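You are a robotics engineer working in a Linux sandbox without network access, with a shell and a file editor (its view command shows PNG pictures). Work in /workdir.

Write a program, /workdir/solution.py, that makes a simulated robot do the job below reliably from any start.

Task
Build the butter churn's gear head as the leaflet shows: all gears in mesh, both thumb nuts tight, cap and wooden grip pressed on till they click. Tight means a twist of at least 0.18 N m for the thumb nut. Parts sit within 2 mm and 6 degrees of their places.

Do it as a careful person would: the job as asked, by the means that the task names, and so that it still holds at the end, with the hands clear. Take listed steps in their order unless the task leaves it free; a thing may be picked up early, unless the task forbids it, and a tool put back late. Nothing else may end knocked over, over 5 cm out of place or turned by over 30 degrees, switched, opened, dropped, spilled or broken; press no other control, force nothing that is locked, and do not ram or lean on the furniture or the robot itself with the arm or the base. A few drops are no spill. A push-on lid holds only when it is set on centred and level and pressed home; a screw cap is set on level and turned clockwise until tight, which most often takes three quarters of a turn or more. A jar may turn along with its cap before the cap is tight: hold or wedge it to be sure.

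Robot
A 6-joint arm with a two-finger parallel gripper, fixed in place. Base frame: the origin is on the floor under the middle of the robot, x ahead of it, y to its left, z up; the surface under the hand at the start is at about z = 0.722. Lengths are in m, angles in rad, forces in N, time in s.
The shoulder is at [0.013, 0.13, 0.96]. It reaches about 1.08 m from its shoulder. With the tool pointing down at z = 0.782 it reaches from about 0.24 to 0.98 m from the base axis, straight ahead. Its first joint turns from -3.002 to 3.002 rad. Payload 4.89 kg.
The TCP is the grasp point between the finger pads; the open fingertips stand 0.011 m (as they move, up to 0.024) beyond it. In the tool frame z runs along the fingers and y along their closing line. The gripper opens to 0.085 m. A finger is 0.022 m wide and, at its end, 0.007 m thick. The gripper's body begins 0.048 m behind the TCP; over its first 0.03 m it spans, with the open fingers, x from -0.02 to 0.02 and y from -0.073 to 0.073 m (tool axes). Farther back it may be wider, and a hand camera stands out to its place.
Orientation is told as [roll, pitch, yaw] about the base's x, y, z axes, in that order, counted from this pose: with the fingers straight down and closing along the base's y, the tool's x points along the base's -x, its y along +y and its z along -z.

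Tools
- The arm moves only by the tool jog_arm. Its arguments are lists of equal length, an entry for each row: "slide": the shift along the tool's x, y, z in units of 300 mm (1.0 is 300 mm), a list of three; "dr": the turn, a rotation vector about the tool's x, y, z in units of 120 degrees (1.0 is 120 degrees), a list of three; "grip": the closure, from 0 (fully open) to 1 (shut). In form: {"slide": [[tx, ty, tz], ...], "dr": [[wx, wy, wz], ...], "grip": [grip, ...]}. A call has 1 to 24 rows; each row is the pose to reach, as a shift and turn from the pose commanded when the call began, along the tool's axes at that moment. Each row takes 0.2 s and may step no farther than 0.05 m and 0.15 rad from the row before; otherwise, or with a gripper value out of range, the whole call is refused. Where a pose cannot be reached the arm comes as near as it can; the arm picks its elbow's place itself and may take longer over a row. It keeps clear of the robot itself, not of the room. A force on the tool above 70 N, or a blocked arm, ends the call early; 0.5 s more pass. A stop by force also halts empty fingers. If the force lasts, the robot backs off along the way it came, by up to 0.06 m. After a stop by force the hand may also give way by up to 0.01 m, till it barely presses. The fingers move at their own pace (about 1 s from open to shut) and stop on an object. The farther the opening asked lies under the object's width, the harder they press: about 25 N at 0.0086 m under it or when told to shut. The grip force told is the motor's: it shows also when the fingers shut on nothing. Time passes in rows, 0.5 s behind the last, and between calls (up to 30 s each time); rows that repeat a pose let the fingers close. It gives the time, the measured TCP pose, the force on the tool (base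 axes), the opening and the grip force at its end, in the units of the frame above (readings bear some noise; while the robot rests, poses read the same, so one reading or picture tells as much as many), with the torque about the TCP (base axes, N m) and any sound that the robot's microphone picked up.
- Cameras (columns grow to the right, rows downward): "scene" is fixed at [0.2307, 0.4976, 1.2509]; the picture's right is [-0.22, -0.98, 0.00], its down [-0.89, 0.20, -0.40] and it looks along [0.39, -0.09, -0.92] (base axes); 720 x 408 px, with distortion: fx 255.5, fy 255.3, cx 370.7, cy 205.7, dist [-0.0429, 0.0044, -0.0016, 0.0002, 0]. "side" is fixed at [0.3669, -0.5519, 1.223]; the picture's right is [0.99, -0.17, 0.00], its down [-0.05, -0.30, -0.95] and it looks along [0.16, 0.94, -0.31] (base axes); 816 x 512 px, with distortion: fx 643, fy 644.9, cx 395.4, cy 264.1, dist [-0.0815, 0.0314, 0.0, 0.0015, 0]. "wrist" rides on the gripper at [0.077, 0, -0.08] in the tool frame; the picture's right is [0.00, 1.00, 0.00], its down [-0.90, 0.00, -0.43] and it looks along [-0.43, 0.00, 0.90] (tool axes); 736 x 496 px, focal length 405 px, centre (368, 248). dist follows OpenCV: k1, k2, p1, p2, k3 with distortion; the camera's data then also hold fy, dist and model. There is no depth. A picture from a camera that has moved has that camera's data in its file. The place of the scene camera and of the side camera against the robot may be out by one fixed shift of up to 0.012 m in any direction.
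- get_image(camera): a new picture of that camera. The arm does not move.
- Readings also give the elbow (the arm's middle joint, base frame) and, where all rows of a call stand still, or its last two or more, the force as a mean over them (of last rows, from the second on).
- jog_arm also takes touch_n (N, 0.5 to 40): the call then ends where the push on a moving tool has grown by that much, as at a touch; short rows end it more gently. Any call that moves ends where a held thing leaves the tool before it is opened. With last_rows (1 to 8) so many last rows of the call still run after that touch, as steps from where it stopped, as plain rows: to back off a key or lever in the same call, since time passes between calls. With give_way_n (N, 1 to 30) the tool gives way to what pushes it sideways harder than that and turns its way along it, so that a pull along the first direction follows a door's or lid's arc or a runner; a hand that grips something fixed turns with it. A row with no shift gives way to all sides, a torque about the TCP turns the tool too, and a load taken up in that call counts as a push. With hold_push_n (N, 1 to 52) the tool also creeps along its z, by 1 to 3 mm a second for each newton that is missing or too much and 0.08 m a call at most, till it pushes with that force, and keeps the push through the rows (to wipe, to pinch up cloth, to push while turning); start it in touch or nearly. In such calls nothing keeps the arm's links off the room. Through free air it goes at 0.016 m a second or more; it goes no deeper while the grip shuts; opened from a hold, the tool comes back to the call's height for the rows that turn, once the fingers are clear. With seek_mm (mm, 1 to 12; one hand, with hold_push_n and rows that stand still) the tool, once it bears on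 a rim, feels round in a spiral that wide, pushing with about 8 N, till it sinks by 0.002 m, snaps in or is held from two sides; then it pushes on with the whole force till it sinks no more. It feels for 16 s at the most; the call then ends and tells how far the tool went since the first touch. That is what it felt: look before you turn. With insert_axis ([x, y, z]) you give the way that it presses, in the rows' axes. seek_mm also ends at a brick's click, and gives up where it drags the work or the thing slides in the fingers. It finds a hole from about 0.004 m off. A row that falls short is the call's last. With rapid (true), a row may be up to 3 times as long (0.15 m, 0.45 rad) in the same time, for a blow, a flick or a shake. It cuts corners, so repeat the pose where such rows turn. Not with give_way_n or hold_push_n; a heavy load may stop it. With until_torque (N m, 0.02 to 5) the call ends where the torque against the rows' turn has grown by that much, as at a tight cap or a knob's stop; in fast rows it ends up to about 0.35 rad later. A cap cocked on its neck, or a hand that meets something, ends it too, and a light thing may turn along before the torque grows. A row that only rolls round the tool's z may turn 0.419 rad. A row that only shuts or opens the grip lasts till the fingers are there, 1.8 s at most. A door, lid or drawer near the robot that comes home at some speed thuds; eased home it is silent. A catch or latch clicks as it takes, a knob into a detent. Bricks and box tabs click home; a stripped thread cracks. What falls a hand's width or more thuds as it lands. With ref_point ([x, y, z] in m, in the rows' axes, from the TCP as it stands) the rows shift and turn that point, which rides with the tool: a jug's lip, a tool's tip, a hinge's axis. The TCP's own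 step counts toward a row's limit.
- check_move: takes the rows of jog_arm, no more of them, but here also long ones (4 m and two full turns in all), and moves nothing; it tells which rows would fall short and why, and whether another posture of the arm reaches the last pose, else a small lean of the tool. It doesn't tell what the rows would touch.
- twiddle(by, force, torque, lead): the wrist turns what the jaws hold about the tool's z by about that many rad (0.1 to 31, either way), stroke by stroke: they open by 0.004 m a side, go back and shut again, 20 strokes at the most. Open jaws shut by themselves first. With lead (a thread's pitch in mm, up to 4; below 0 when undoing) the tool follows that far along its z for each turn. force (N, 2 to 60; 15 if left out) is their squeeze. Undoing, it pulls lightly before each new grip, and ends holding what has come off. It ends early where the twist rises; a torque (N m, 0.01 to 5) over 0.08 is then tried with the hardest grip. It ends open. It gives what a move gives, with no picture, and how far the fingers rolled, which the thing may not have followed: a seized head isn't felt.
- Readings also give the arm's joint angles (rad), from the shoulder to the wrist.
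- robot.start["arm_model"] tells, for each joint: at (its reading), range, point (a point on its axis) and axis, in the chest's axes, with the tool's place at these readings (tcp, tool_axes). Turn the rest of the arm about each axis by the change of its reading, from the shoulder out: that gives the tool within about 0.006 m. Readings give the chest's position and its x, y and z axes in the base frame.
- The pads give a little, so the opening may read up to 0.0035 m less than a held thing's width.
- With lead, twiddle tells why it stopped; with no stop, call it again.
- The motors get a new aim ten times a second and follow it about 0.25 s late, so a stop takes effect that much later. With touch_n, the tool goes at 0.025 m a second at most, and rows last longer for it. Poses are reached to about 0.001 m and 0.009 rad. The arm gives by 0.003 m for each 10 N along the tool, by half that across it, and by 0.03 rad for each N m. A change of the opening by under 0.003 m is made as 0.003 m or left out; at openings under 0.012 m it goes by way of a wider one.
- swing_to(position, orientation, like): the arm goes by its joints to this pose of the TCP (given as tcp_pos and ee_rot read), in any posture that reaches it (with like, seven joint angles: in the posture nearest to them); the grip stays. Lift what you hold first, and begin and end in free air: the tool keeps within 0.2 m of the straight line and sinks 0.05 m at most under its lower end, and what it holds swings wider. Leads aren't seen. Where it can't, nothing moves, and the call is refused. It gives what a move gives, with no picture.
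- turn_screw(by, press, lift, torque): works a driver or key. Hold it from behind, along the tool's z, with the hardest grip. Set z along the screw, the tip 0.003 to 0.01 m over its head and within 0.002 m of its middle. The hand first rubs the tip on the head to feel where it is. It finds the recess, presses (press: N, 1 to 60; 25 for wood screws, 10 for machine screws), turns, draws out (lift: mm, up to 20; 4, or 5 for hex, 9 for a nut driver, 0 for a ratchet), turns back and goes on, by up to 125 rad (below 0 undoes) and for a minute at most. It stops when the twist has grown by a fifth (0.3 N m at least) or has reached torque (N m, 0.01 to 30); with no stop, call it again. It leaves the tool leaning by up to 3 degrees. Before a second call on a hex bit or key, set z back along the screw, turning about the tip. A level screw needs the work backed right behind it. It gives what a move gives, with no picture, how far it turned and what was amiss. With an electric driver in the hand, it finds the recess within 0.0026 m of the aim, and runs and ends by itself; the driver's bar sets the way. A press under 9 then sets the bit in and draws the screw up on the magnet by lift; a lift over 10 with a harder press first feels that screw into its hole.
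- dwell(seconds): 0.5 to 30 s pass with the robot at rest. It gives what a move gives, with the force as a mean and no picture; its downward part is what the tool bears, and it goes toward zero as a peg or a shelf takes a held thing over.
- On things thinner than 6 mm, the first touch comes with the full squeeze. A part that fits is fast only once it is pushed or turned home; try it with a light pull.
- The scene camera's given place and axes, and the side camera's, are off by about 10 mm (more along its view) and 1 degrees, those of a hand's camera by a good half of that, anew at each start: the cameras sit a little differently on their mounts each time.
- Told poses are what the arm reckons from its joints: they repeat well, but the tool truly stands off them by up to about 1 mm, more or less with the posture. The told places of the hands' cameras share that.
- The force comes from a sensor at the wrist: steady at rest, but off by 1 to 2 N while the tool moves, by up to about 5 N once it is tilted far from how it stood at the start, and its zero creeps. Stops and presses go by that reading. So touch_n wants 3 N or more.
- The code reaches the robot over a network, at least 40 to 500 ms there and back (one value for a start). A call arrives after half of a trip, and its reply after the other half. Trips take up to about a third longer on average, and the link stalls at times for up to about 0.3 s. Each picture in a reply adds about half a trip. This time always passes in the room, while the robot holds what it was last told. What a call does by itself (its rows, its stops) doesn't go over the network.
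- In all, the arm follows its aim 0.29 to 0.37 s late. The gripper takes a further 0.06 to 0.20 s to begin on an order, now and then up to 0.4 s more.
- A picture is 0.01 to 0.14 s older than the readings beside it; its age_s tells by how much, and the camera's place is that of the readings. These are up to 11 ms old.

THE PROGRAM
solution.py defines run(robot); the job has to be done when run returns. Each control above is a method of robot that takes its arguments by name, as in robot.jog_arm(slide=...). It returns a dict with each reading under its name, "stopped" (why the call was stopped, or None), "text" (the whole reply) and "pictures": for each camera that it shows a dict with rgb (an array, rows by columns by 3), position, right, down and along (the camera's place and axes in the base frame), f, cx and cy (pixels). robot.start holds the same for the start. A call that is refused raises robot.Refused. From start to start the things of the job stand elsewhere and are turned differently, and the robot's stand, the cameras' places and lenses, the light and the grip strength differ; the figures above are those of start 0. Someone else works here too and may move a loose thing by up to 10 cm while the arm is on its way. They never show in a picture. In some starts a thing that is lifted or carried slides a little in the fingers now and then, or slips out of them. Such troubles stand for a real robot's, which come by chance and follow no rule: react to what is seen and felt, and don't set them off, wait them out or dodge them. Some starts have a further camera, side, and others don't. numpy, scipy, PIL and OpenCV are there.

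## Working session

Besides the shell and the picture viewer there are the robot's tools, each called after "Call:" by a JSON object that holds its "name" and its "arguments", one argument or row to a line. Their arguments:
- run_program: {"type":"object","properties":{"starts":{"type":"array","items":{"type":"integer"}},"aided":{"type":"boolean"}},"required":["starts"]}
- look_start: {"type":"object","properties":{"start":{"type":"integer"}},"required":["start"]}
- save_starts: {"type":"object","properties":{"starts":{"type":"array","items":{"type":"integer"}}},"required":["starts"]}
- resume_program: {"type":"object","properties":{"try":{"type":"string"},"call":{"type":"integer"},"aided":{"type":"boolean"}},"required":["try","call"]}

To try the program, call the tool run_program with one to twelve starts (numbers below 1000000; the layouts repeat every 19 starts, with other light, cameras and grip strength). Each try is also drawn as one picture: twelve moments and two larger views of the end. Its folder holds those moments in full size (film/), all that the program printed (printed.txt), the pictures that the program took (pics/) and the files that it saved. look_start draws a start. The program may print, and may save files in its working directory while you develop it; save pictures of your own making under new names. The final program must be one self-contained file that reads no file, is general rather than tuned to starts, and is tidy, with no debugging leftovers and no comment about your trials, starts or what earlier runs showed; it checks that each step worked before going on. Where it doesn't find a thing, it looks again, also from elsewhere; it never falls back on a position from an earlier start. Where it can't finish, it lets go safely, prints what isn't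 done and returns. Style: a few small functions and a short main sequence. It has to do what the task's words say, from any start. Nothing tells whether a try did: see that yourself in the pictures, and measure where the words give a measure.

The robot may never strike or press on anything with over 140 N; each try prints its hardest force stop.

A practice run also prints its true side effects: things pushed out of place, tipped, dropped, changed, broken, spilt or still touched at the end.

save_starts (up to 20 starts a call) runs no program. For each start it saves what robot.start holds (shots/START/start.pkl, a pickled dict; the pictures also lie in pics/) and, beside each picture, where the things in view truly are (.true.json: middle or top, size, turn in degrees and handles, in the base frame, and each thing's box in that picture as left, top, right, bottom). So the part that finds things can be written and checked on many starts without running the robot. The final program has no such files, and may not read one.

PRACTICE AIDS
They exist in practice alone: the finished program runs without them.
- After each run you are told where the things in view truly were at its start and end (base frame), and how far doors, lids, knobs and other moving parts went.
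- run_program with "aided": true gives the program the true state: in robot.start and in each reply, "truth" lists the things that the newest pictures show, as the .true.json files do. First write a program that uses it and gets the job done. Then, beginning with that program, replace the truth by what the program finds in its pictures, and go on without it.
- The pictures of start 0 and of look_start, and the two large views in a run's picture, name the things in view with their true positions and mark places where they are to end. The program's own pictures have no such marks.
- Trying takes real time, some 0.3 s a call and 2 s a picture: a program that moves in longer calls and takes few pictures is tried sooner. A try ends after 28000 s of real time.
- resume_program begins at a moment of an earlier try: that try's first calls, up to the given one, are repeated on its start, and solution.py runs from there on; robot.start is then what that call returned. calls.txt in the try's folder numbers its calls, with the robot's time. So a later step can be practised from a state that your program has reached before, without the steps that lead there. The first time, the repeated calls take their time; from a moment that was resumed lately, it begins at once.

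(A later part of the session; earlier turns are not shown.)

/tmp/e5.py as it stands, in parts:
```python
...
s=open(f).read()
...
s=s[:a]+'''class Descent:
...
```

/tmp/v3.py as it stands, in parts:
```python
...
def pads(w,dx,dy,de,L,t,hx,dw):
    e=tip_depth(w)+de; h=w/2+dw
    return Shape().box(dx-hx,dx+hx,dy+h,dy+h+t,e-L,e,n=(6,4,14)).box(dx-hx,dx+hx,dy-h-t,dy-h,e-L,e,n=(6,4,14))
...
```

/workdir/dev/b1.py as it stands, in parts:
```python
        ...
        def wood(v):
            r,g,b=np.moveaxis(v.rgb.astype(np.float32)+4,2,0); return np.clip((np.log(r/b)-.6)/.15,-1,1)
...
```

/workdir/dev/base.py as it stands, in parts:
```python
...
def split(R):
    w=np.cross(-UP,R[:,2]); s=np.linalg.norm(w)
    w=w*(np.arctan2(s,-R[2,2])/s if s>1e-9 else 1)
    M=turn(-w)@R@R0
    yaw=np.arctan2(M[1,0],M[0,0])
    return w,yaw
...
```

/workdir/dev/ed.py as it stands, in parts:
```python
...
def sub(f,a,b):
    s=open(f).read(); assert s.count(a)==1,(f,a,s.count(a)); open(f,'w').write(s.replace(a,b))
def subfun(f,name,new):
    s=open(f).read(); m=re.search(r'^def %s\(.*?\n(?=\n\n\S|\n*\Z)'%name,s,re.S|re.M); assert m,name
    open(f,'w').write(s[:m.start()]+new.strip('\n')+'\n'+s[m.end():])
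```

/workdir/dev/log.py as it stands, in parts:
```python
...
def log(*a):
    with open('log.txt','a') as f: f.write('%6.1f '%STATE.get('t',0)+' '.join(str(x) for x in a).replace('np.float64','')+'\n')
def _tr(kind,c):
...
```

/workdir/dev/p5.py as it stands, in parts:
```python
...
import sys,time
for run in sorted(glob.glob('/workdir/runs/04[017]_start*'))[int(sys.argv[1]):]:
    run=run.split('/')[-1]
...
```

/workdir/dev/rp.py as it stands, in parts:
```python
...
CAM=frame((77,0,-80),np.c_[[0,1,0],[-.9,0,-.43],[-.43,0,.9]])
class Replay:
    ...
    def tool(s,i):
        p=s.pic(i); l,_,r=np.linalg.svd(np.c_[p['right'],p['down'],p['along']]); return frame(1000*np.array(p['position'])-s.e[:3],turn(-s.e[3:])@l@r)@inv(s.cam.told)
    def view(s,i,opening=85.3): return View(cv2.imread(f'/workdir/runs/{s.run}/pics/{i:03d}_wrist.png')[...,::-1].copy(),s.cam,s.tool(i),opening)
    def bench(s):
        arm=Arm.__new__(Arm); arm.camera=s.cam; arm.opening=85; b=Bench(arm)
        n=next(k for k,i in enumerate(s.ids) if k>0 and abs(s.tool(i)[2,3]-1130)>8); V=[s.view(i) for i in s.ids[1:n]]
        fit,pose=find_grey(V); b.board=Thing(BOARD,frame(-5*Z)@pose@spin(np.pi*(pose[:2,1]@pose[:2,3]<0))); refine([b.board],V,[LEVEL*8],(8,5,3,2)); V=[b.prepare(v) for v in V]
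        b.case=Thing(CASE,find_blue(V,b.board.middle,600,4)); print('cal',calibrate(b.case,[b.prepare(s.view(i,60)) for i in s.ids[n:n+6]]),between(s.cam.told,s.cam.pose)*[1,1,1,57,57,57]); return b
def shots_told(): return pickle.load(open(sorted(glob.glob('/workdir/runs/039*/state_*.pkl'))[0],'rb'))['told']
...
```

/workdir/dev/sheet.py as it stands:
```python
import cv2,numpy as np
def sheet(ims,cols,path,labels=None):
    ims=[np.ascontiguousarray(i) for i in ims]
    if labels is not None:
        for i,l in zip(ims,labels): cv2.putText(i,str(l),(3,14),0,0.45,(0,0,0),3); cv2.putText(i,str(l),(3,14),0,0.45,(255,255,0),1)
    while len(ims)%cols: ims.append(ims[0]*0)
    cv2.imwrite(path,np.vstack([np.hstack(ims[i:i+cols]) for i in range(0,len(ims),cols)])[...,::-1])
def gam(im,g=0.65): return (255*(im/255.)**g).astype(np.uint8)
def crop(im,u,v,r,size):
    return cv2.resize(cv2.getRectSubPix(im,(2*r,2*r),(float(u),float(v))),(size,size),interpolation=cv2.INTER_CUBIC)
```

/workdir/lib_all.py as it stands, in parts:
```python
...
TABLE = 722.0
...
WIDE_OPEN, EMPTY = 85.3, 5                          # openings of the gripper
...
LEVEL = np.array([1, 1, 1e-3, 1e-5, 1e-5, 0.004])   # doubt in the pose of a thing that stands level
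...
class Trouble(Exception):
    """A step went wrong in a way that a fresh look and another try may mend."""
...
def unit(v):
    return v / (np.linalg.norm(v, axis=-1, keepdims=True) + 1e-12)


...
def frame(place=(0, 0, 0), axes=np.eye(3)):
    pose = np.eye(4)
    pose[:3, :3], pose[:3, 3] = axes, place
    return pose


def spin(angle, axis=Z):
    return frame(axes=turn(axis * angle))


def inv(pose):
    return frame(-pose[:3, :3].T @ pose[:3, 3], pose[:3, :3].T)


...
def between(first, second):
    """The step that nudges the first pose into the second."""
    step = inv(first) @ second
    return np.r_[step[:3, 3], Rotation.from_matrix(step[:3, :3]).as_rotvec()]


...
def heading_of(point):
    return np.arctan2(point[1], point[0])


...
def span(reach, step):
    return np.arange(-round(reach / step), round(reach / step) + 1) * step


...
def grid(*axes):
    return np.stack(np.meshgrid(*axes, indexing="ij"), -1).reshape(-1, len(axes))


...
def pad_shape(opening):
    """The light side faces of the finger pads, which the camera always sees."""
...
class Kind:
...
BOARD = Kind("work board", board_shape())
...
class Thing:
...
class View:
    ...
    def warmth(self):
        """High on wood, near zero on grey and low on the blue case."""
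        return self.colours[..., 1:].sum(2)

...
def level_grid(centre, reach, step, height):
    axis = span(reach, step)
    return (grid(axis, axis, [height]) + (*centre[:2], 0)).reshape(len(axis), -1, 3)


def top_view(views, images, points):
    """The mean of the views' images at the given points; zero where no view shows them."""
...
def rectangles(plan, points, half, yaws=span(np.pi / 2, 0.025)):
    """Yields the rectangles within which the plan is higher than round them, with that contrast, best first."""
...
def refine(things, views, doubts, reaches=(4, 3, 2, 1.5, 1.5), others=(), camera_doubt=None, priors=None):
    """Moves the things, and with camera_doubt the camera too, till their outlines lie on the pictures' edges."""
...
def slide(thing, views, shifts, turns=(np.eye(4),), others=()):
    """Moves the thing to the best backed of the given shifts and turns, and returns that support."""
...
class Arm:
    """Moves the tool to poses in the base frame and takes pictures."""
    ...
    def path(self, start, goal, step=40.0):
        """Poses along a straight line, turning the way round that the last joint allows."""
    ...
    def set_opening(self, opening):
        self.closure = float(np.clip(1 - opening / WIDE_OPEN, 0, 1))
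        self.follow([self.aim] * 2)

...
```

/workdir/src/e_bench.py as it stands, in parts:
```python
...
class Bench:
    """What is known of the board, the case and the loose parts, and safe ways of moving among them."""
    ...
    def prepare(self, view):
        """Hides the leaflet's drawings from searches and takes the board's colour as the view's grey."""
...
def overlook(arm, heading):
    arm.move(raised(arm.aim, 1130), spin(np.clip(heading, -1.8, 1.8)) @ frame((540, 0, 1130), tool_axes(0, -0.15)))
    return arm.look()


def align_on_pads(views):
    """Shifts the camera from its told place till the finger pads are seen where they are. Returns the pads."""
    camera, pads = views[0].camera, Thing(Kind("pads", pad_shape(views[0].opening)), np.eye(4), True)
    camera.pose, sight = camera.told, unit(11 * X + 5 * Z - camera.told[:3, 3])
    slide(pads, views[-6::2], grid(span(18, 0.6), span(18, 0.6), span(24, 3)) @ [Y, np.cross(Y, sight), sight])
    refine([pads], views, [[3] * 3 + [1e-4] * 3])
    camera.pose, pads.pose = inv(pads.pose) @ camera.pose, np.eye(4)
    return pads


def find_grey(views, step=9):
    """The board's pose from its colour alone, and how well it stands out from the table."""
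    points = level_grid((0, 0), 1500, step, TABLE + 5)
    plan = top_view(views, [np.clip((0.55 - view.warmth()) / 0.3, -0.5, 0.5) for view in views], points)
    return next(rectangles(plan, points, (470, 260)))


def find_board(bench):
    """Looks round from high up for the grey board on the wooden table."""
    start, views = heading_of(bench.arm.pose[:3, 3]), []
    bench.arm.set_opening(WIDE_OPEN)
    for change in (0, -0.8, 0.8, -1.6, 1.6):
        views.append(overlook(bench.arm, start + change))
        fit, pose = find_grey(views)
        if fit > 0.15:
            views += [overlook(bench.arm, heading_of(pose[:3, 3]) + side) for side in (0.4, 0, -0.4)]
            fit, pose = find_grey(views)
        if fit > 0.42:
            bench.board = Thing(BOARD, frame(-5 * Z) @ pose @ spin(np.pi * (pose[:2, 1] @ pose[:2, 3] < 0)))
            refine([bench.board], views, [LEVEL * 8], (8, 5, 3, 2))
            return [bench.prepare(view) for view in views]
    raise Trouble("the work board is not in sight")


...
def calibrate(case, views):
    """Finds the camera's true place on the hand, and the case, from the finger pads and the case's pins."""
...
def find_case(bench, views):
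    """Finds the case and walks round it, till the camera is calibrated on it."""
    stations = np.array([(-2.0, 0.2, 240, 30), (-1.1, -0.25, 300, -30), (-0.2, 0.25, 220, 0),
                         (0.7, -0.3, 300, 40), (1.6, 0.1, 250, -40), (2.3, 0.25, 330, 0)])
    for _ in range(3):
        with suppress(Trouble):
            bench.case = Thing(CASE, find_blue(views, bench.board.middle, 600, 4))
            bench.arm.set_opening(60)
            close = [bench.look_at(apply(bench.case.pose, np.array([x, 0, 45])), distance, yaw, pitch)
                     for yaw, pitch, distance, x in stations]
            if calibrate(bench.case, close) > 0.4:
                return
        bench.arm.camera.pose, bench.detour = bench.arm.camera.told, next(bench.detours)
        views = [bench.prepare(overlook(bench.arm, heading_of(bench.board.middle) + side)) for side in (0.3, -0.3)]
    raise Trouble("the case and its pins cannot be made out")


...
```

```bash
cd /workdir; cat > /tmp/e1.py <<'EOF'
import sys; sys.path.insert(0,'dev')
from ed import *
f='src/e_bench.py'
subfun(f,'find_grey','''
def match_board(bench, views):
    """Puts the board where the views show grey amid wood. Returns how well it stands out there."""
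    points = level_grid((0, 0), 1500, 12, TABLE + 5)
    plans = [top_view(views, [np.clip((divide - view.warmth()) / 0.3, -0.5, 0.5) for view in views], points)
             for divide in (0.3, 0.55, 0.8)]
    fit, pose = max((next(rectangles(plan, points, (470, 260))) for plan in plans), key=lambda match: match[0])
    bench.board = Thing(BOARD, frame(-5 * Z) @ pose @ spin(np.pi * (pose[:2, 1] @ pose[:2, 3] < 0)))
    refine([bench.board], views, [LEVEL * 8], (10, 8, 5, 3, 2))
    return fit
''')
subfun(f,'find_board','''
def find_board(bench):
    """Looks round from high up for the board. The more has been seen, the weaker a match will do."""
    start, views = heading_of(bench.arm.pose[:3, 3]), []
    bench.arm.set_opening(WIDE_OPEN)
    for change, enough in (0, 0.52), (-0.8, 0.52), (0.8, 0.46), (-1.6, 0.4), (1.6, 0.3):
        views.append(overlook(bench.arm, start + change))
        if match_board(bench, views) > 0.15:
            views += [overlook(bench.arm, heading_of(bench.board.middle) + side) for side in (0.4, 0, -0.4)]
            align_on_pads(views)
            if match_board(bench, views) > enough:
                return [bench.prepare(view) for view in views]
    raise Trouble("the work board is not in sight")
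''')
sub(f,'''    camera, pads = views[0].camera, Thing(Kind("pads", pad_shape(views[0].opening)), np.eye(4), True)
    sight = unit(11 * X + 5 * Z - camera.pose[:3, 3])
    slide(pads, views[::2], grid(span(14, 0.6), span(14, 0.6), span(24, 3)) @ [Y, np.cross(Y, sight), sight])
    refine([pads], views, [[3] * 3 + [1e-4] * 3])
    camera.pose, pads.pose = inv(pads.pose) @ camera.pose, np.eye(4)
''','''    pads = align_on_pads(views)
''')
sub(f,'''            if calibrate(bench.case, close) > 0.4:
                return
        bench.arm.camera.pose, bench.detour = bench.arm.camera.told, next(bench.detours)
        views = [bench.prepare(overlook(bench.arm, heading_of(bench.board.middle) + side)) for side in (0.3, -0.3)]
''','''            if calibrate(bench.case, close) > 0.4:
                return match_board(bench, views)
        align_on_pads(views)
        bench.detour, heading = next(bench.detours), heading_of(bench.board.middle)
        views = [bench.prepare(overlook(bench.arm, heading + side)) for side in (0.5, 0.1, -0.3)]
''')
sub(f,'''    """Finds the case and walks round it, till the camera is calibrated on it."""''','''    """Finds the case and walks round it till the camera is calibrated on it, then measures the board anew."""''')
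sub('dev/rp.py','''fit,pose=find_grey(V); b.board=Thing(BOARD,frame(-5*Z)@pose@spin(np.pi*(pose[:2,1]@pose[:2,3]<0))); refine([b.board],V,[LEVEL*8],(8,5,3,2)); V=''','''align_on_pads(V); s.fit=match_board(b,V); s.first=b.board.pose; s.V=V=''')
sub('dev/rp.py','''*[1,1,1,57,57,57]); return b''','''*[1,1,1,57,57,57]); s.fit2=match_board(b,V); return b''')
EOF
python3 /tmp/e1.py
cat > dev/p6.py <<'EOF'
from rp import *
import sys,time
for run in sorted(glob.glob('/workdir/runs/04[017]_start*'))[int(sys.argv[1]):]:
    run=run.split('/')[-1]
    R=Replay(run,told=CAM.copy())
    n=next((k for k,i in enumerate(R.ids) if k>0 and abs(R.tool(i)[2,3]-1130)>8),len(R.ids)); V=[R.view(i) for i in R.ids[1:n]]
    t=time.time()
    arm=Arm.__new__(Arm); arm.camera=R.cam; arm.opening=85; b=Bench(arm)
    print(run,n,'first',round(match_board(b,V[:1]),2),end=' ')
    for m in range(4,min(n,13),4):
        align_on_pads(V[:m]); print(m,round(match_board(b,V[:m]),2),b.board.pose[:2,3].round(),end=' ')
    if n<15:
        b=R.bench(); p2=b.board.pose
        S=[b.prepare(R.view(i)) for i in R.ids[n+6:n+18]]
        slide(b.board, S, grid(span(16, 1), span(16, 1), [0]), [spin(angle) for angle in span(0.02, 0.005)]); refine([b.board], S, [LEVEL * 2], (2, 1.5))
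        print('     fit2 %.2f'%R.fit2,'err first',(between(b.board.pose,R.first)*[1,1,1,57,57,57])[[0,1,5]].round(1),'after',(between(b.board.pose,p2)*[1,1,1,57,57,57])[[0,1,5]].round(1),end=' ')
    print(round(time.time()-t,1))
EOF
./py dev/p6.py 0 2>&1 | sed 's/np.float64//g'
```

```text
040_start1007 5 first 0.46 4 0.71 [701. 637.] cal 0.6339224697428819 [-1.6   0.59  3.67  0.1  -0.13  0.65]
     fit2 0.73 err first [-5.5  1.   0.7] after [ 0.7 -0.2 -0. ] 9.5
040_start1008 5 first 0.43 4 0.73 [739. 457.] cal 0.5870171032569005 [-4.19  2.33 -2.93  0.21 -0.13  0.67]
     fit2 0.73 err first [-2.1  0.3  0.7] after [ 0.7 -0.2  0.2] 9.2
040_start1009 5 first 0.42 4 0.76 [648. 484.] cal 0.480650835727787 [ 7.21  2.21 -7.15  0.2  -0.03  0.14]
     fit2 0.78 err first [0.8 1.3 0.1] after [1.9 0.  0.1] 8.8
040_start1010 5 first 0.34 4 0.73 [704. 492.] cal 0.5766990042968532 [-1.56  2.43 -3.7   0.4  -0.02 -0.72]
     fit2 0.74 err first [-1.3  1.  -0.4] after [-3.2 -0.7 -0. ] 8.6
040_start1011 5 first 0.46 4 0.74 [728. 518.] cal 0.5660800672358027 [-1.88  0.62 -0.01 -0.47  0.33 -0.39]
     fit2 0.76 err first [-2.7 -3.9 -0.4] after [-1.3  0.2  0. ] 9.2
040_start1012 5 first 0.34 4 0.73 [626. 493.] cal 0.569157886821432 [-3.74 -6.37 11.55 -0.32  0.09  0.43]
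     fit2 0.73 err first [-5.8 -3.   0.2] after [ 1.2 -0.9  0.1] 9.3
041_start1013 5 first 0.47 4 0.75 [611. 516.] cal 0.6096170863762456 [-3.54 -3.74  4.21 -0.21  0.28 -0.19]
     fit2 0.74 err first [ 6.9 -2.5 -0.1] after [-2.8 -0.   0.1] 9.1
041_start1014 9 first 0.34 4 0.39 [681. 506.] 8 0.71 [687. 509.] cal 0.6260075063737349 [ 3.34  2.    8.55 -0.1   0.03  0.44]
     fit2 0.73 err first [-5.6 -4.  -0.2] after [-3.3 -1.2 -0. ] 11.0
041_start1015 5 first 0.46 4 0.75 [669. 527.] cal 0.5961558692174411 [-2.05 -2.38  2.28  0.28 -0.   -0.45]
     fit2 0.77 err first [ 0.2  0.4 -0.2] after [-1.4 -0.2 -0. ] 8.8
041_start1016 5 first 0.42 4 0.74 [674. 505.] cal 0.577258825154012 [-0.2   6.4   2.9  -0.29 -0.15  0.25]
     fit2 0.75 err first [ 1.6 -3.3  0.2] after [-2.1  0.1  0. ] 9.1
041_start1017 5 first 0.43 4 0.75 [599. 591.] cal 0.5982011084667918 [ 5.18 -2.64  1.27 -0.07 -0.22  0.05]
     fit2 0.76 err first [ 0.9 -1.3  0.1] after [ 2.   0.1 -0. ] 9.2
041_start1018 5 first 0.4 4 0.71 [646. 459.] cal 0.56926505784372 [-1.98  2.01  5.23 -0.62  0.28 -0.1 ]
     fit2 0.71 err first [ 3.9 -4.9 -0.1] after [-1.5 -0.1  0.2] 9.2
047_start1019 21 first 0.44 4 0.67 [786. 555.] 8 0.68 [787. 557.] 12 0.68 [786. 556.] 6.2
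047_start1020 5 first 0.51 4 0.77 [631. 554.] cal 0.6257999746190511 [-3.47 -1.95 -0.87  0.23  0.26  0.35]
     fit2 0.76 err first [5.3 1.2 0.5] after [-1.2  0.   0.2] 8.7
047_start1021 5 first 0.46 4 0.74 [788. 527.] cal 0.601064174389252 [ 0.65  1.28 -5.29 -0.22  0.39 -0.56]
     fit2 0.74 err first [ 6.  -3.5 -0.5] after [0.7 0.6 0.1] 8.2
047_start1022 5 first 0.43 4 0.73 [673. 446.] cal 0.584367551475532 [-4.7  -4.27 -0.44 -0.36  0.28 -0.06]
     fit2 0.75 err first [-5.8 -4.3  0.1] after [-3.1 -0.3  0.3] 8.4
047_start1023 5 first 0.22 4 0.69 [688. 649.] cal 0.5796268274486832 [-0.84 -2.88 -2.09 -0.5   0.3  -0.21]
     fit2 0.73 err first [-3.4 -4.5 -0.2] after [-0.5  0.9  0. ] 9.2
047_start1024 13 first 0.3 4 0.34 [1161. -412.] 8 0.37 [721. 538.] 12 0.71 [729. 543.] cal 0.5957917604168026 [-3.09 -0.17  3.1   0.47  0.34  0.17]
     fit2 0.71 err first [ 3.   0.7 -0.1] after [-2.7 -0.5 -0. ] 14.0
```

```bash
cd /workdir; cat runs/047_start1024/printed.txt; wc -l runs/047_start1024/calls.txt; sed -n 1,5p runs/047_start1024/calls.txt | cut -c1-250; grep -n "hold_push\|twiddle" runs/047_start1024/calls.txt | cut -c1-200 | head -60; cat dev/pv.py
```

```text
Trying again: the fingers missed the double gear.
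Trying again: there is no room for the fingers.
Trying again: there is no room for the fingers.
The gear head is built.
723 runs/047_start1024/calls.txt
1 1.2 s jog_arm
2 3.6 s jog_arm
3 3.9 s get_image
4 7.2 s jog_arm
5 7.4 s get_image
474:474 1205.1 s twiddle
475:475 1259.9 s twiddle
476:476 1315.0 s twiddle
477:477 1329.7 s twiddle
517:517 1462.4 s twiddle
518:518 1518.5 s twiddle
519:519 1572.3 s twiddle
520:520 1587.3 s twiddle
"""pv.py RUN scale first_call count  -> pics/t.png from the run's own pictures"""
import sys,glob,cv2,re
from sheet import *
run,k,first,n=sys.argv[1],float(sys.argv[2]),int(sys.argv[3]),int(sys.argv[4])
fs=sorted((int(re.findall(r'(\d+)_wrist',f)[0]),f) for f in glob.glob(f'/workdir/runs/{run}/pics/*_wrist.png'))
fs=[x for x in fs if x[0]>=first][:n]
sheet([cv2.resize(gam(cv2.imread(f)[...,::-1],.8),None,fx=k,fy=k,interpolation=cv2.INTER_AREA)[::-1,::-1] for _,f in fs],min(n,int(2.1/k)),'/workdir/pics/t.png',[c for c,_ in fs])
```

```bash
cd /workdir; ls runs/047_start1024/pics/ | grep png | sed 's/_wrist.png//' | tr '\n' ' '; echo; cat dev/x_bridge.py; cat dev/resume.py; cat dev/log.py; cat dev/hooks.py; ./py dev/pv.py 047_start1024 0.45 520 28
```

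```text
000_scene.png 000_side.png 000 003 006 008 011 013 016 018 021 024 026 029 031 036 038 041 043 047 049 053 056 059 061 064 066 070 072 075 078 081 083 087 090 094 102 104 115 117 121 123 127 135 137 145 147 150 153 156 164 166 175 178 181 183 187 198 200 203 206 210 212 216 218 221 229 231 241 243 246 248 252 259 261 272 274 277 279 283 290 292 301 303 306 308 311 319 321 329 331 335 337 340 347 349 357 359 363 365 369 376 379 389 391 395 397 400 402 405 408 411 413 421 424 428 430 434 437 441 444 448 450 453 455 458 467 469 471 482 488 490 494 496 499 506 509 517 519 522 536 538 541 543 546 553 555 563 565 568 582 584 587 589 592 594 598 600 602 604 606 608 610 613 615 617 620 622 625 627 630 637 639 645 653 655 658 672 674 678 680 684 691 693 700 703 712 714 717 731 733 736 738 741 750 752 759 761 772 774 777 779 782 784 

RESUME=('041_start1017',383)
_thread_on=thread_on; _jiggle=jiggle
def thread_on(bench,step,goal):
    e=STATE.get('err',(0,0,0)); seat=step.seat(bench); return _thread_on(bench,step,seat@frame((e[0],e[1],0),turn(Z*np.radians(e[2])))@inv(seat)@goal)
def jiggle(arm,tool,reach):
    if STATE.get('jiggle',1):
        z=arm.pose[2,3]; f=np.array(arm.reply['ft_force']); _jiggle(arm,tool,reach); log('  jiggle dz %.1f'%(arm.pose[2,3]-z),f,'->',np.array(arm.reply['ft_force']),np.array(arm.reply['moment']))

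def run(robot):
    bench,steps=resumed(robot,*RESUME); arm=bench.arm; step=next(s for s in bench.fitted if s.kind is BRIDGE)
    def trials(step,errs):
        bench.missing=lambda:[] if step in bench.fitted or bench.loose(step.kind) else [step.kind]
        for err in errs:
            STATE['err']=err; log('TRIAL',err); c=bench.case.pose
            try: fit(bench,step); inspect(bench,step)
            except Trouble as t:
                print('  trouble',t); STATE['err']=(0,0,0); install(bench,step,recover)
            print(step.kind.name,np.round(err,1),brief(bench,step),'case moved',np.round(between(c,bench.case.pose)*_deg,1)[[0,1,5]])
        STATE['err']=(0,0,0); install(bench,step,None); del bench.missing
    try:
        inspect(bench,step); print('first',brief(bench,step))
        trials(step,[(0,1.3,0),(-1.3,0,0),(0,.7,-.45)])
        crank=next(s for s,_ in steps if s.kind is CRANK); install(bench,crank,None); print('crank',brief(bench,crank))
        trials(crank,[(0,1.2,0),(-1.2,0,0),(1,1,0),(0,.7,0),(-.8,.8,0)])
    except Trouble as e: print(e)
    finally: save_shots()

# ======== resume harness
def resumed(robot,run,call):
    st=_pk.load(open(f'/workdir/runs/{run}/state_{call}.pkl','rb'))
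    if 'gripper_width' not in robot.start or 'tcp_pos' not in robot.start:
        r=robot.jog_arm(slide=[[0,0,0]],dr=[[0,0,0]],grip=[st['closure']]); r['pictures']=robot.start['pictures']; robot.start=r
    arm=Arm(robot); arm.camera.pose,arm.camera.told,arm.closure=st['cam'],st['told'],st['closure']
    bench=Bench(arm); bench.board,bench.case,bench.grey=Thing(BOARD,st['board']),Thing(CASE,st['case']),st['grey']
    bench.parts=[Thing(KINDS[n],p) for n,p in st['parts']]; steps=leaflet_steps()
    for (n,p),x in zip(st['fitted'],st['xs']):
        s=next(s for s,_ in steps if s.kind.name==n and abs(s.x-x)<.1); bench.fitted[s]=Thing(s.kind,p); s.fastened=bool(s.rest)
    bench.rebuild(); STATE['n']=call
    k=next((k for k,(s,_) in enumerate(steps) if s not in bench.fitted),len(steps))
    return bench,steps[max(k-(steps[k-1][0].kind is CRANK),0):]
def brief(bench,step):
    if step not in bench.fitted: return 'NONE'
    T=[t for t in STATE['truth'] or [] if t['name']==step.kind.name]
    return '%s true %s'%(np.round(between(step.seat(bench),bench.fitted[step].pose)[2:]*_deg[2:],1),T and (round(T[0]['centre'][2]*1000),T[0]['tilt'],T[0]['yaw']))

# ======== dev log
def log(*a):
    with open('log.txt','a') as f: f.write('%6.1f '%STATE.get('t',0)+' '.join(str(x) for x in a).replace('np.float64','')+'\n')
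def _tr(kind,c):
    m=[t for t in STATE.get('truth') or [] if t['name']==kind.name]
    if not m: return ''
    t=min(m,key=lambda t:np.linalg.norm(1000*np.array(t['centre'])-c)); return 'ERR %s truetilt %d yaw %d'%(np.round(c-1000*np.array(t['centre']),1),t['tilt'],t['yaw'])
def _desc(th,tool=None):
    p=th.pose_at(tool); c=apply(p,th.kind.middle); return '%s %s tilt %.1f yaw %.0f %s'%(th.kind.name,np.round(c,1),np.degrees(angle_between(p[:3,2],Z)),np.degrees(heading_of(p[:3,0])),_tr(th.kind,c))
def _call(): return STATE['n']+STATE.get('calls',0)
_read=Arm.read
def _read2(self,r):
    _read(self,r); STATE['t']=r['time']; STATE['n']=STATE.get('n',-1)+1
    if r.get('stopped') or r.get('heard'): log('   STOP call',_call(),(r['stopped'] or '')[:100],'HEARD '+r['heard'] if r.get('heard') else '','p',self.pose[:3,3],'F',np.array(r['ft_force']),'w %.1f'%self.opening)
Arm.read=_read2
def _wrap(name,after,before=None):
    f=globals()[name]
    def g(*a,**k):
        st=before(*a,**k) if before else None
        try: r=f(*a,**k)
        except Trouble as e:
            if not getattr(e,'seen',0): log('TROUBLE in',name,e,'call',_call(),'shot',len(SHOTS)); e.seen=1
            raise
        after(st,r,*a,**k); return r
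    g.__name__=name; globals()[name]=g
_deg=np.array([1,1,1,57.3,57.3,57.3])
def _store(bench,step,action=None):
    _pk.dump(dict(board=bench.board.pose,case=bench.case.pose,cam=bench.arm.camera.pose,told=bench.arm.camera.told,parts=[(p.kind.name,p.pose) for p in bench.parts],fitted=[(p.kind.name,p.pose) for p in bench.fitted.values()],xs=[s.x for s in bench.fitted],aim=bench.arm.aim,closure=bench.arm.closure,grey=bench.grey),open('state_%d.pkl'%_call(),'wb'))
    log('=====',step.kind.name,step.x,'call',_call(),'shot',len(SHOTS),'cpu %.0f'%_time.process_time())
_wrap('install',lambda *a:save_shots(),_store)
_wrap('find_case',lambda st,r,b,v:log('case',_desc(b.case),between(b.arm.camera.told,b.arm.camera.pose)*_deg))
_wrap('survey',lambda st,r,b,*a:log('survey shot',len(SHOTS)))
_wrap('scan',lambda st,r,b,*a,**k:log('scan missing',k or '',[k.name for k in st] if len(st)<15 else 'all','->',[k.name for k in b.missing()]) if len(st)<15 or b.missing() else None,lambda b,*a,**k:b.missing())
_wrap('locate',lambda st,r,b,k:log('located',_desc(r[0]),'s %.2f'%support(*r)[0],'shot',len(SHOTS)))
_wrap('plan',lambda st,r,b,part,*a:log('plan way',part.way,r and [round(np.degrees(angle_between(t[:3,2],-Z))) for t in r],r and 'tip %s'%apply(inv(part.pose)@r[0],Z*finger_length(part.kind.width))))
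_wrap('reach_for',lambda st,r,b,part,*a:log('reached',between(st,part.pose)*_deg,_desc(part)),lambda b,part,*a:part.pose)
_wrap('take',lambda st,r,b,*a:log('took w %.1f'%b.arm.opening,'F',np.array(b.arm.reply['ft_force'])))
def _hold(st,r,b,v):
    sups=STATE['sups'][-3:]; log(' hold'+(' SLID' if np.argmax(np.array(sups)-(0,.07,.22)) else ''),between(st,b.held.pose)*_deg,'s %.2f/%.2f/%.2f'%tuple(sups),_desc(b.held,v.tool),'shot',len(SHOTS))
_wrap('measure_hold',_hold,lambda b,v:b.held.pose)
_wrap('measure_case',lambda st,r,b,*a:log(' case',between(st,b.case.pose)*_deg,'s %.2f'%STATE['sups'][-1] if r else 'HIDDEN',_tr(CASE,apply(b.case.pose,CASE.middle))),lambda b,*a:b.case.pose)
_wrap('refind_case',lambda st,r,b,*a:log('REFIND case',between(st,b.case.pose)*_deg,'s',np.array(STATE['sups'][-3:]),_tr(CASE,apply(b.case.pose,CASE.middle)),'shot',len(SHOTS)),lambda b,*a:b.case.pose)
_wrap('let_go',lambda *a:None,lambda b,w:log('let go F',np.array(b.arm.reply['ft_force']),'p',b.arm.pose[:3,3]))
_wrap('inspect',lambda st,r,b,step:log('inspect',*((between(step.seat(b),b.fitted[step].pose)*_deg,_desc(b.fitted[step].moved(b.case.pose))) if step in b.fitted else ('NONE',)),'s %.2f'%STATE['sups'][-1],'shot',len(SHOTS)))
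_wrap('remedy',lambda st,r,b,step,*a:r and log('remedy',r.__name__,'call',_call()))
for _n in ('set_down','true_up'): _wrap(_n,lambda *a:None,lambda *a,_n=_n:log(_n.upper()))
for _n in ('thread_on','tighten','press','fit','recover'): _wrap(_n,lambda *a:None)
_support=support
def support(*a,**k):
    r=_support(*a,**k); STATE['sups']=STATE.get('sups',[])[-5:]+[r[0]]; return r
_run=run
def run(robot):
    t0=_time.time()
    try: _run(robot)
    finally: save_shots(); log('end real %.0f cpu %.0f'%(_time.time()-t0,_time.process_time()))


# ======== dev hooks
import pickle as _pk, time as _time
np.set_printoptions(precision=2,suppress=True,linewidth=200)
SHOTS=[]; STATE={}
_look=Arm.look
def _look2(self):
    reply=self.robot.get_image(camera="wrist"); STATE['truth']=reply.get('truth'); STATE['calls']=STATE.get('calls',0)+1
    v=View(reply["pictures"]["wrist"]["rgb"], self.camera, self.pose, self.opening)
    SHOTS.append(dict(rgb=cv2.imencode('.png',v.rgb)[1],tool=v.tool,opening=v.opening,cam=self.camera.pose.copy(),told=self.camera.told,truth=reply.get('truth'),t=self.reply['time'],tag=STATE.get('tag')))
    return v
Arm.look=_look2
def save_shots(): _pk.dump(SHOTS,open('shots.pkl','wb'))
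def tell(arm,label):
    r=arm.reply; print('%6.1f'%r['time'],label,'p',arm.pose[:3,3],'F',arm.force,'M',np.array(r['moment']),'w %.1f'%arm.opening,'g',r['grasp_force'],'|',(r['stopped'] or '')[:60],{k:v for k,v in r.items() if k not in ('stopped','text','time','tcp_pos','ee_rot','ft_force','moment','gripper_width','grasp_force','joint angles','elbow',"joints allow a turn about the tool's z of",'pictures','truth','chest position','chest axes') and not k.startswith('stopped in')} or '')
KINDS={k.name:k for k in (CASE,BUSH,COLLAR,PILLAR,PINION,DOUBLE,DRIVE,BRIDGE,NUT,CRANK,CAP,GRIP)}
def true_things(start):
    import glob,json
    th={}
    for f in glob.glob(f'/workdir/shots/{start%19}/pics/*.true.json'):
        for t in json.load(open(f))['things']: th[(t['name'],tuple(t['centre']))]=t
    return [from_truth(th[k]) for k in sorted(th)]
def from_truth(t):
    k=KINDS[t['name']]; R=turn(Z*np.radians(t['yaw']))
    if t['tilt']>3: R=(R@turn(-Y*np.radians(t['tilt'])) if t['tilt']>60 else turn(unit(np.array([1.,-1,0]))*np.radians(t['tilt']))@R)
    mid=(k.shape.skin.min(0)+k.shape.skin.max(0))/2
    return Thing(k,frame(1000*np.array(t['centre'])-R@mid,R))
```

View /workdir/pics/t.png

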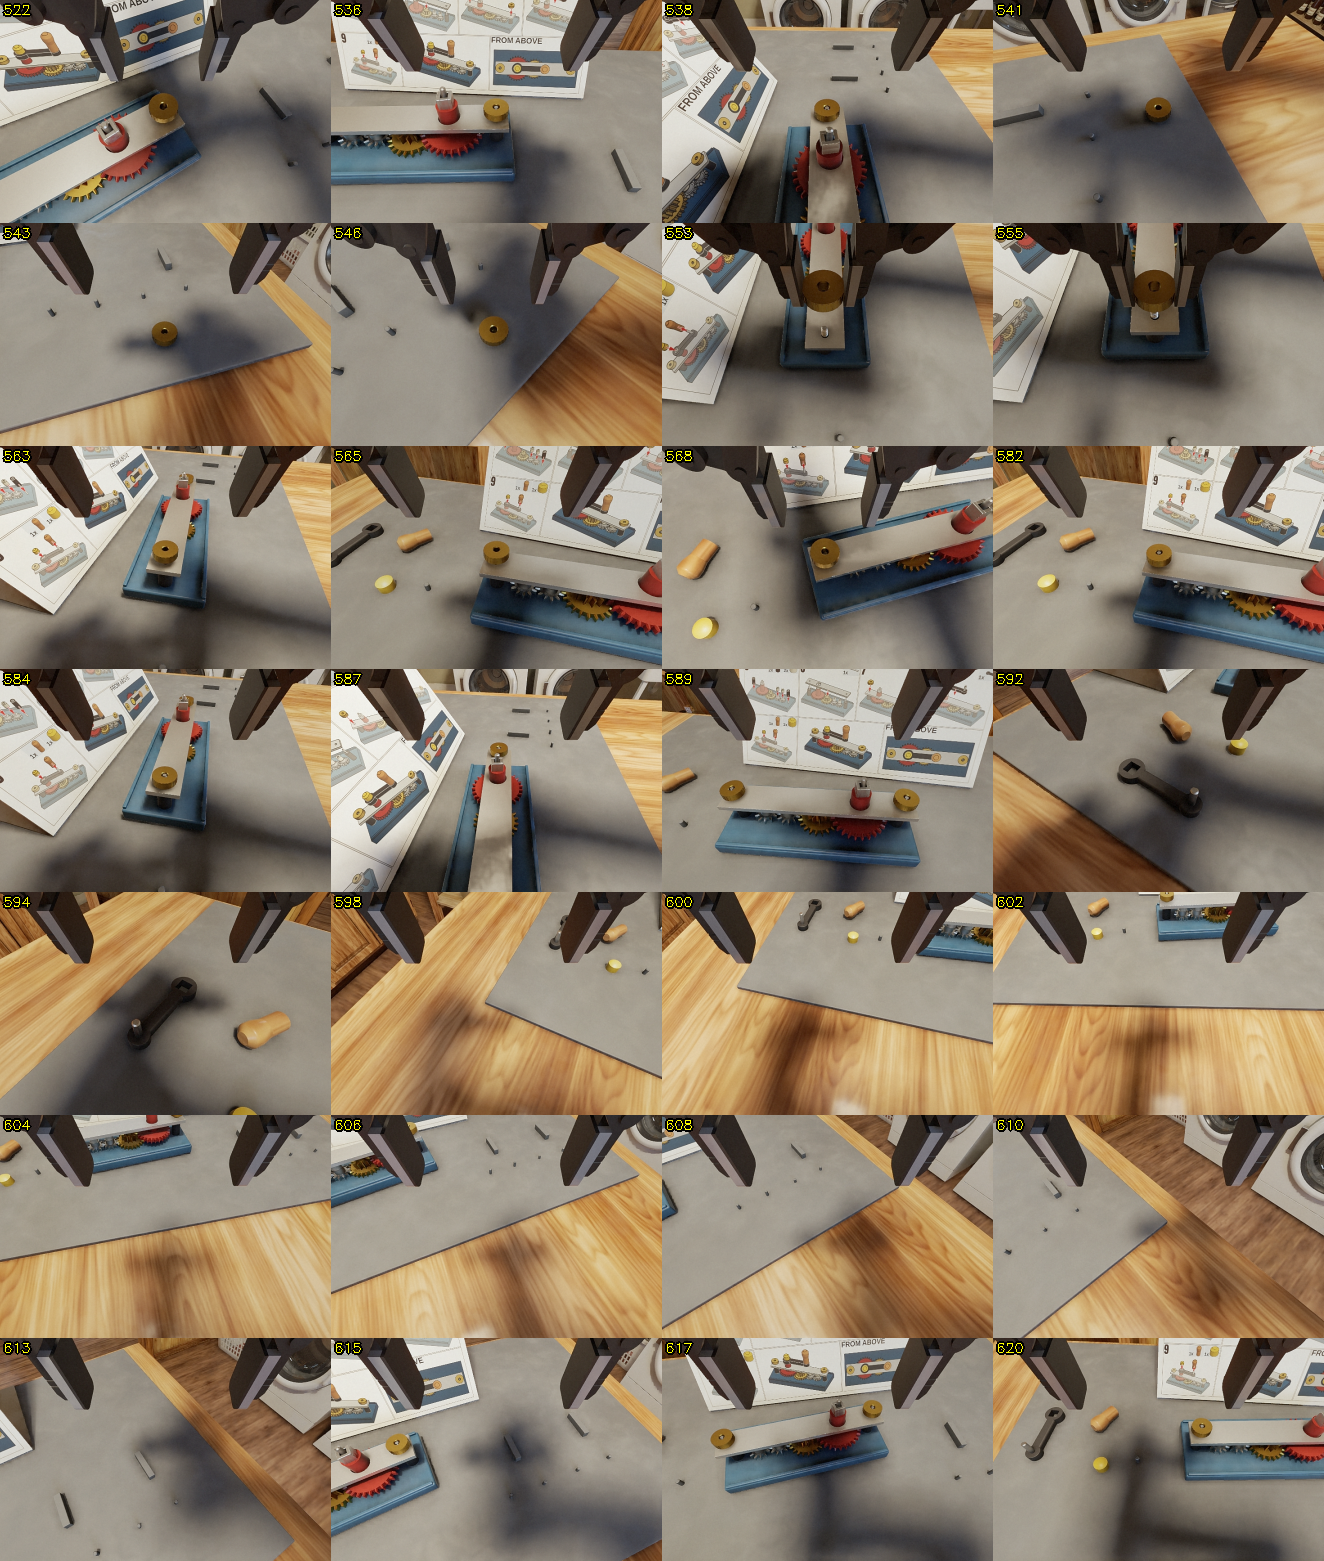

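```bash
cd /workdir; ./py dev/pv.py 047_start1024 0.52 175 24
```

```text
(no output)
```

View /workdir/pics/t.png

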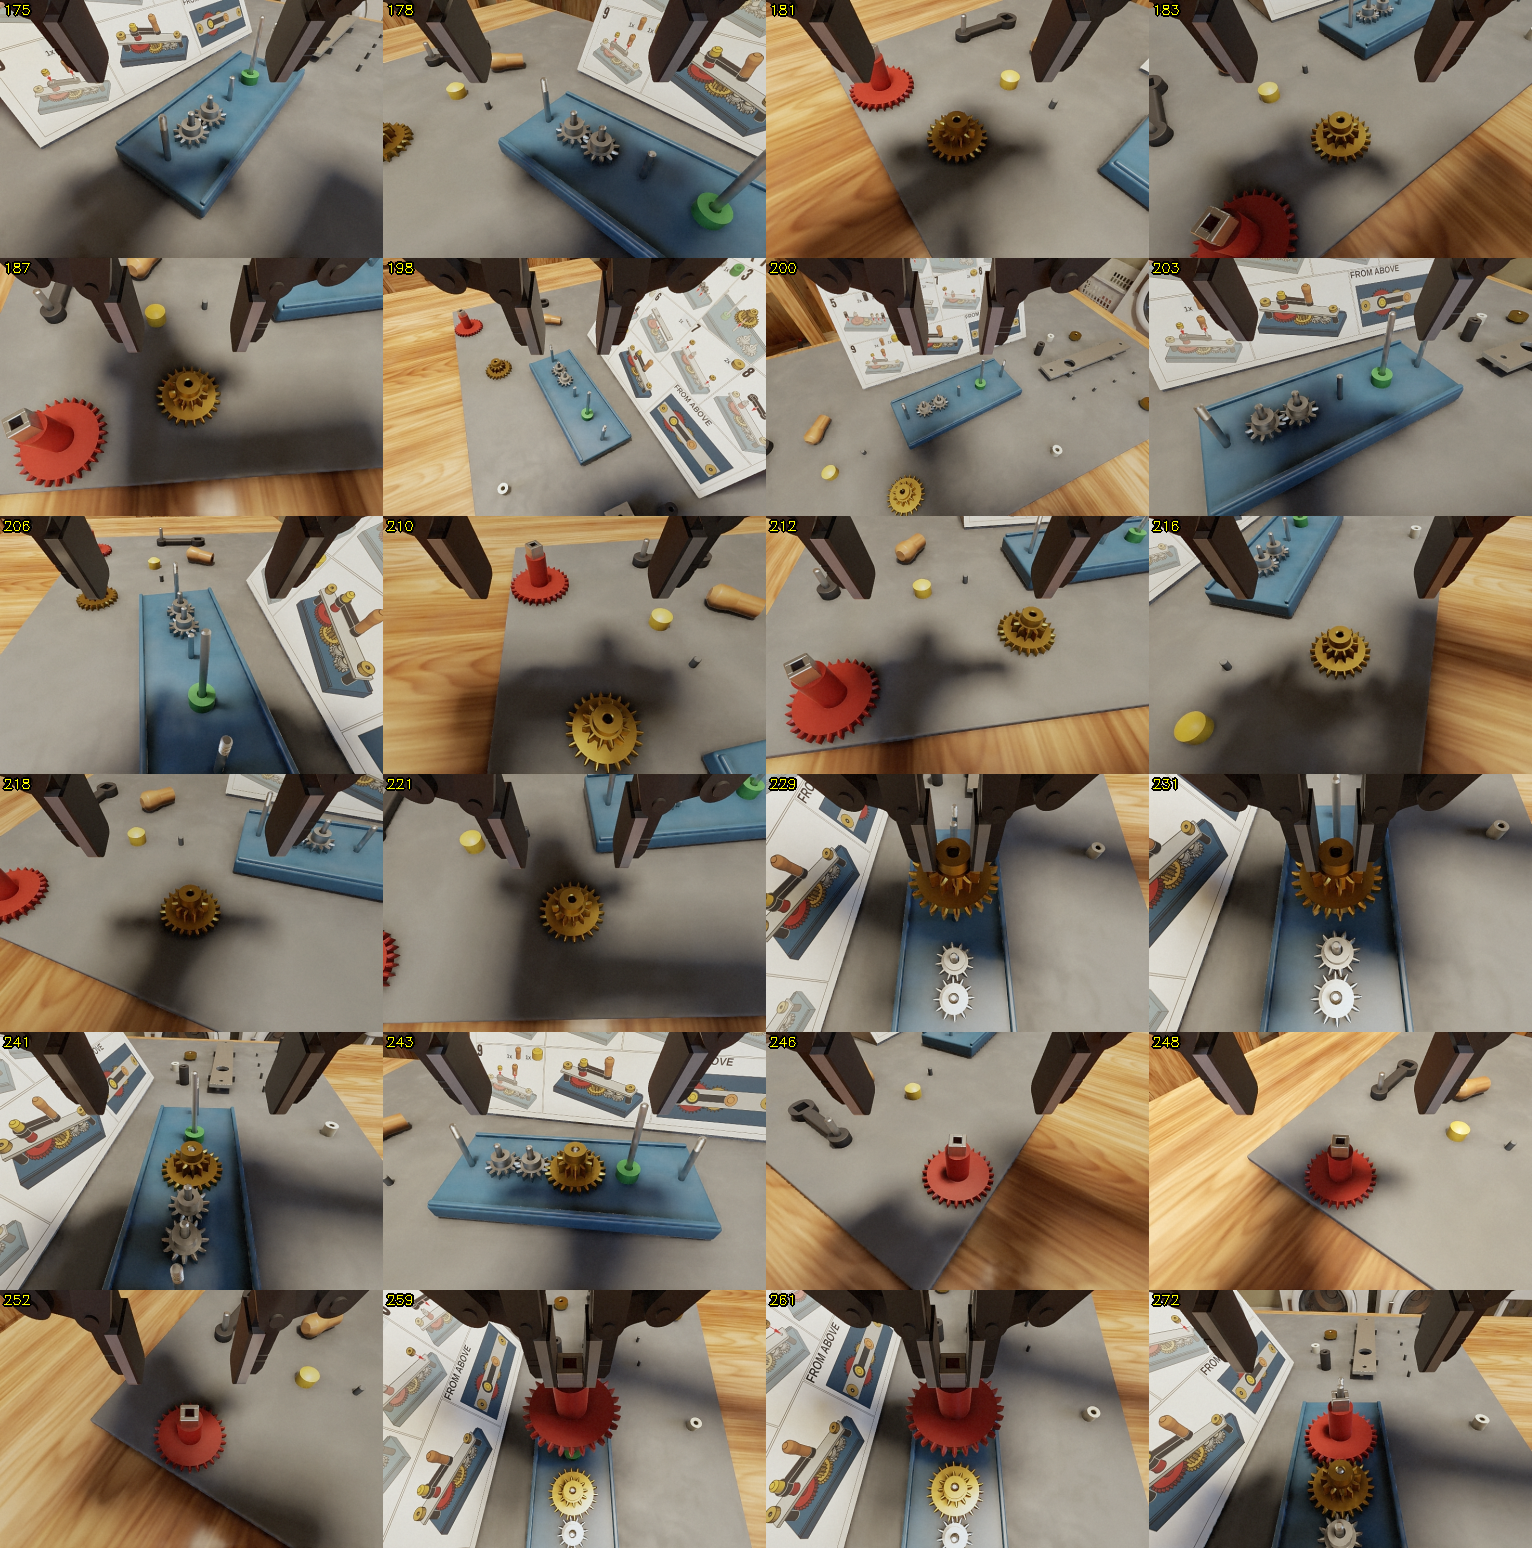

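```bash
cd /workdir; ./py dev/pv.py 047_start1024 0.42 622 40; cp pics/t.png pics/t2.png;  ./py dev/pv.py 047_start1024 0.42 376 35
```

```text
(no output)
```

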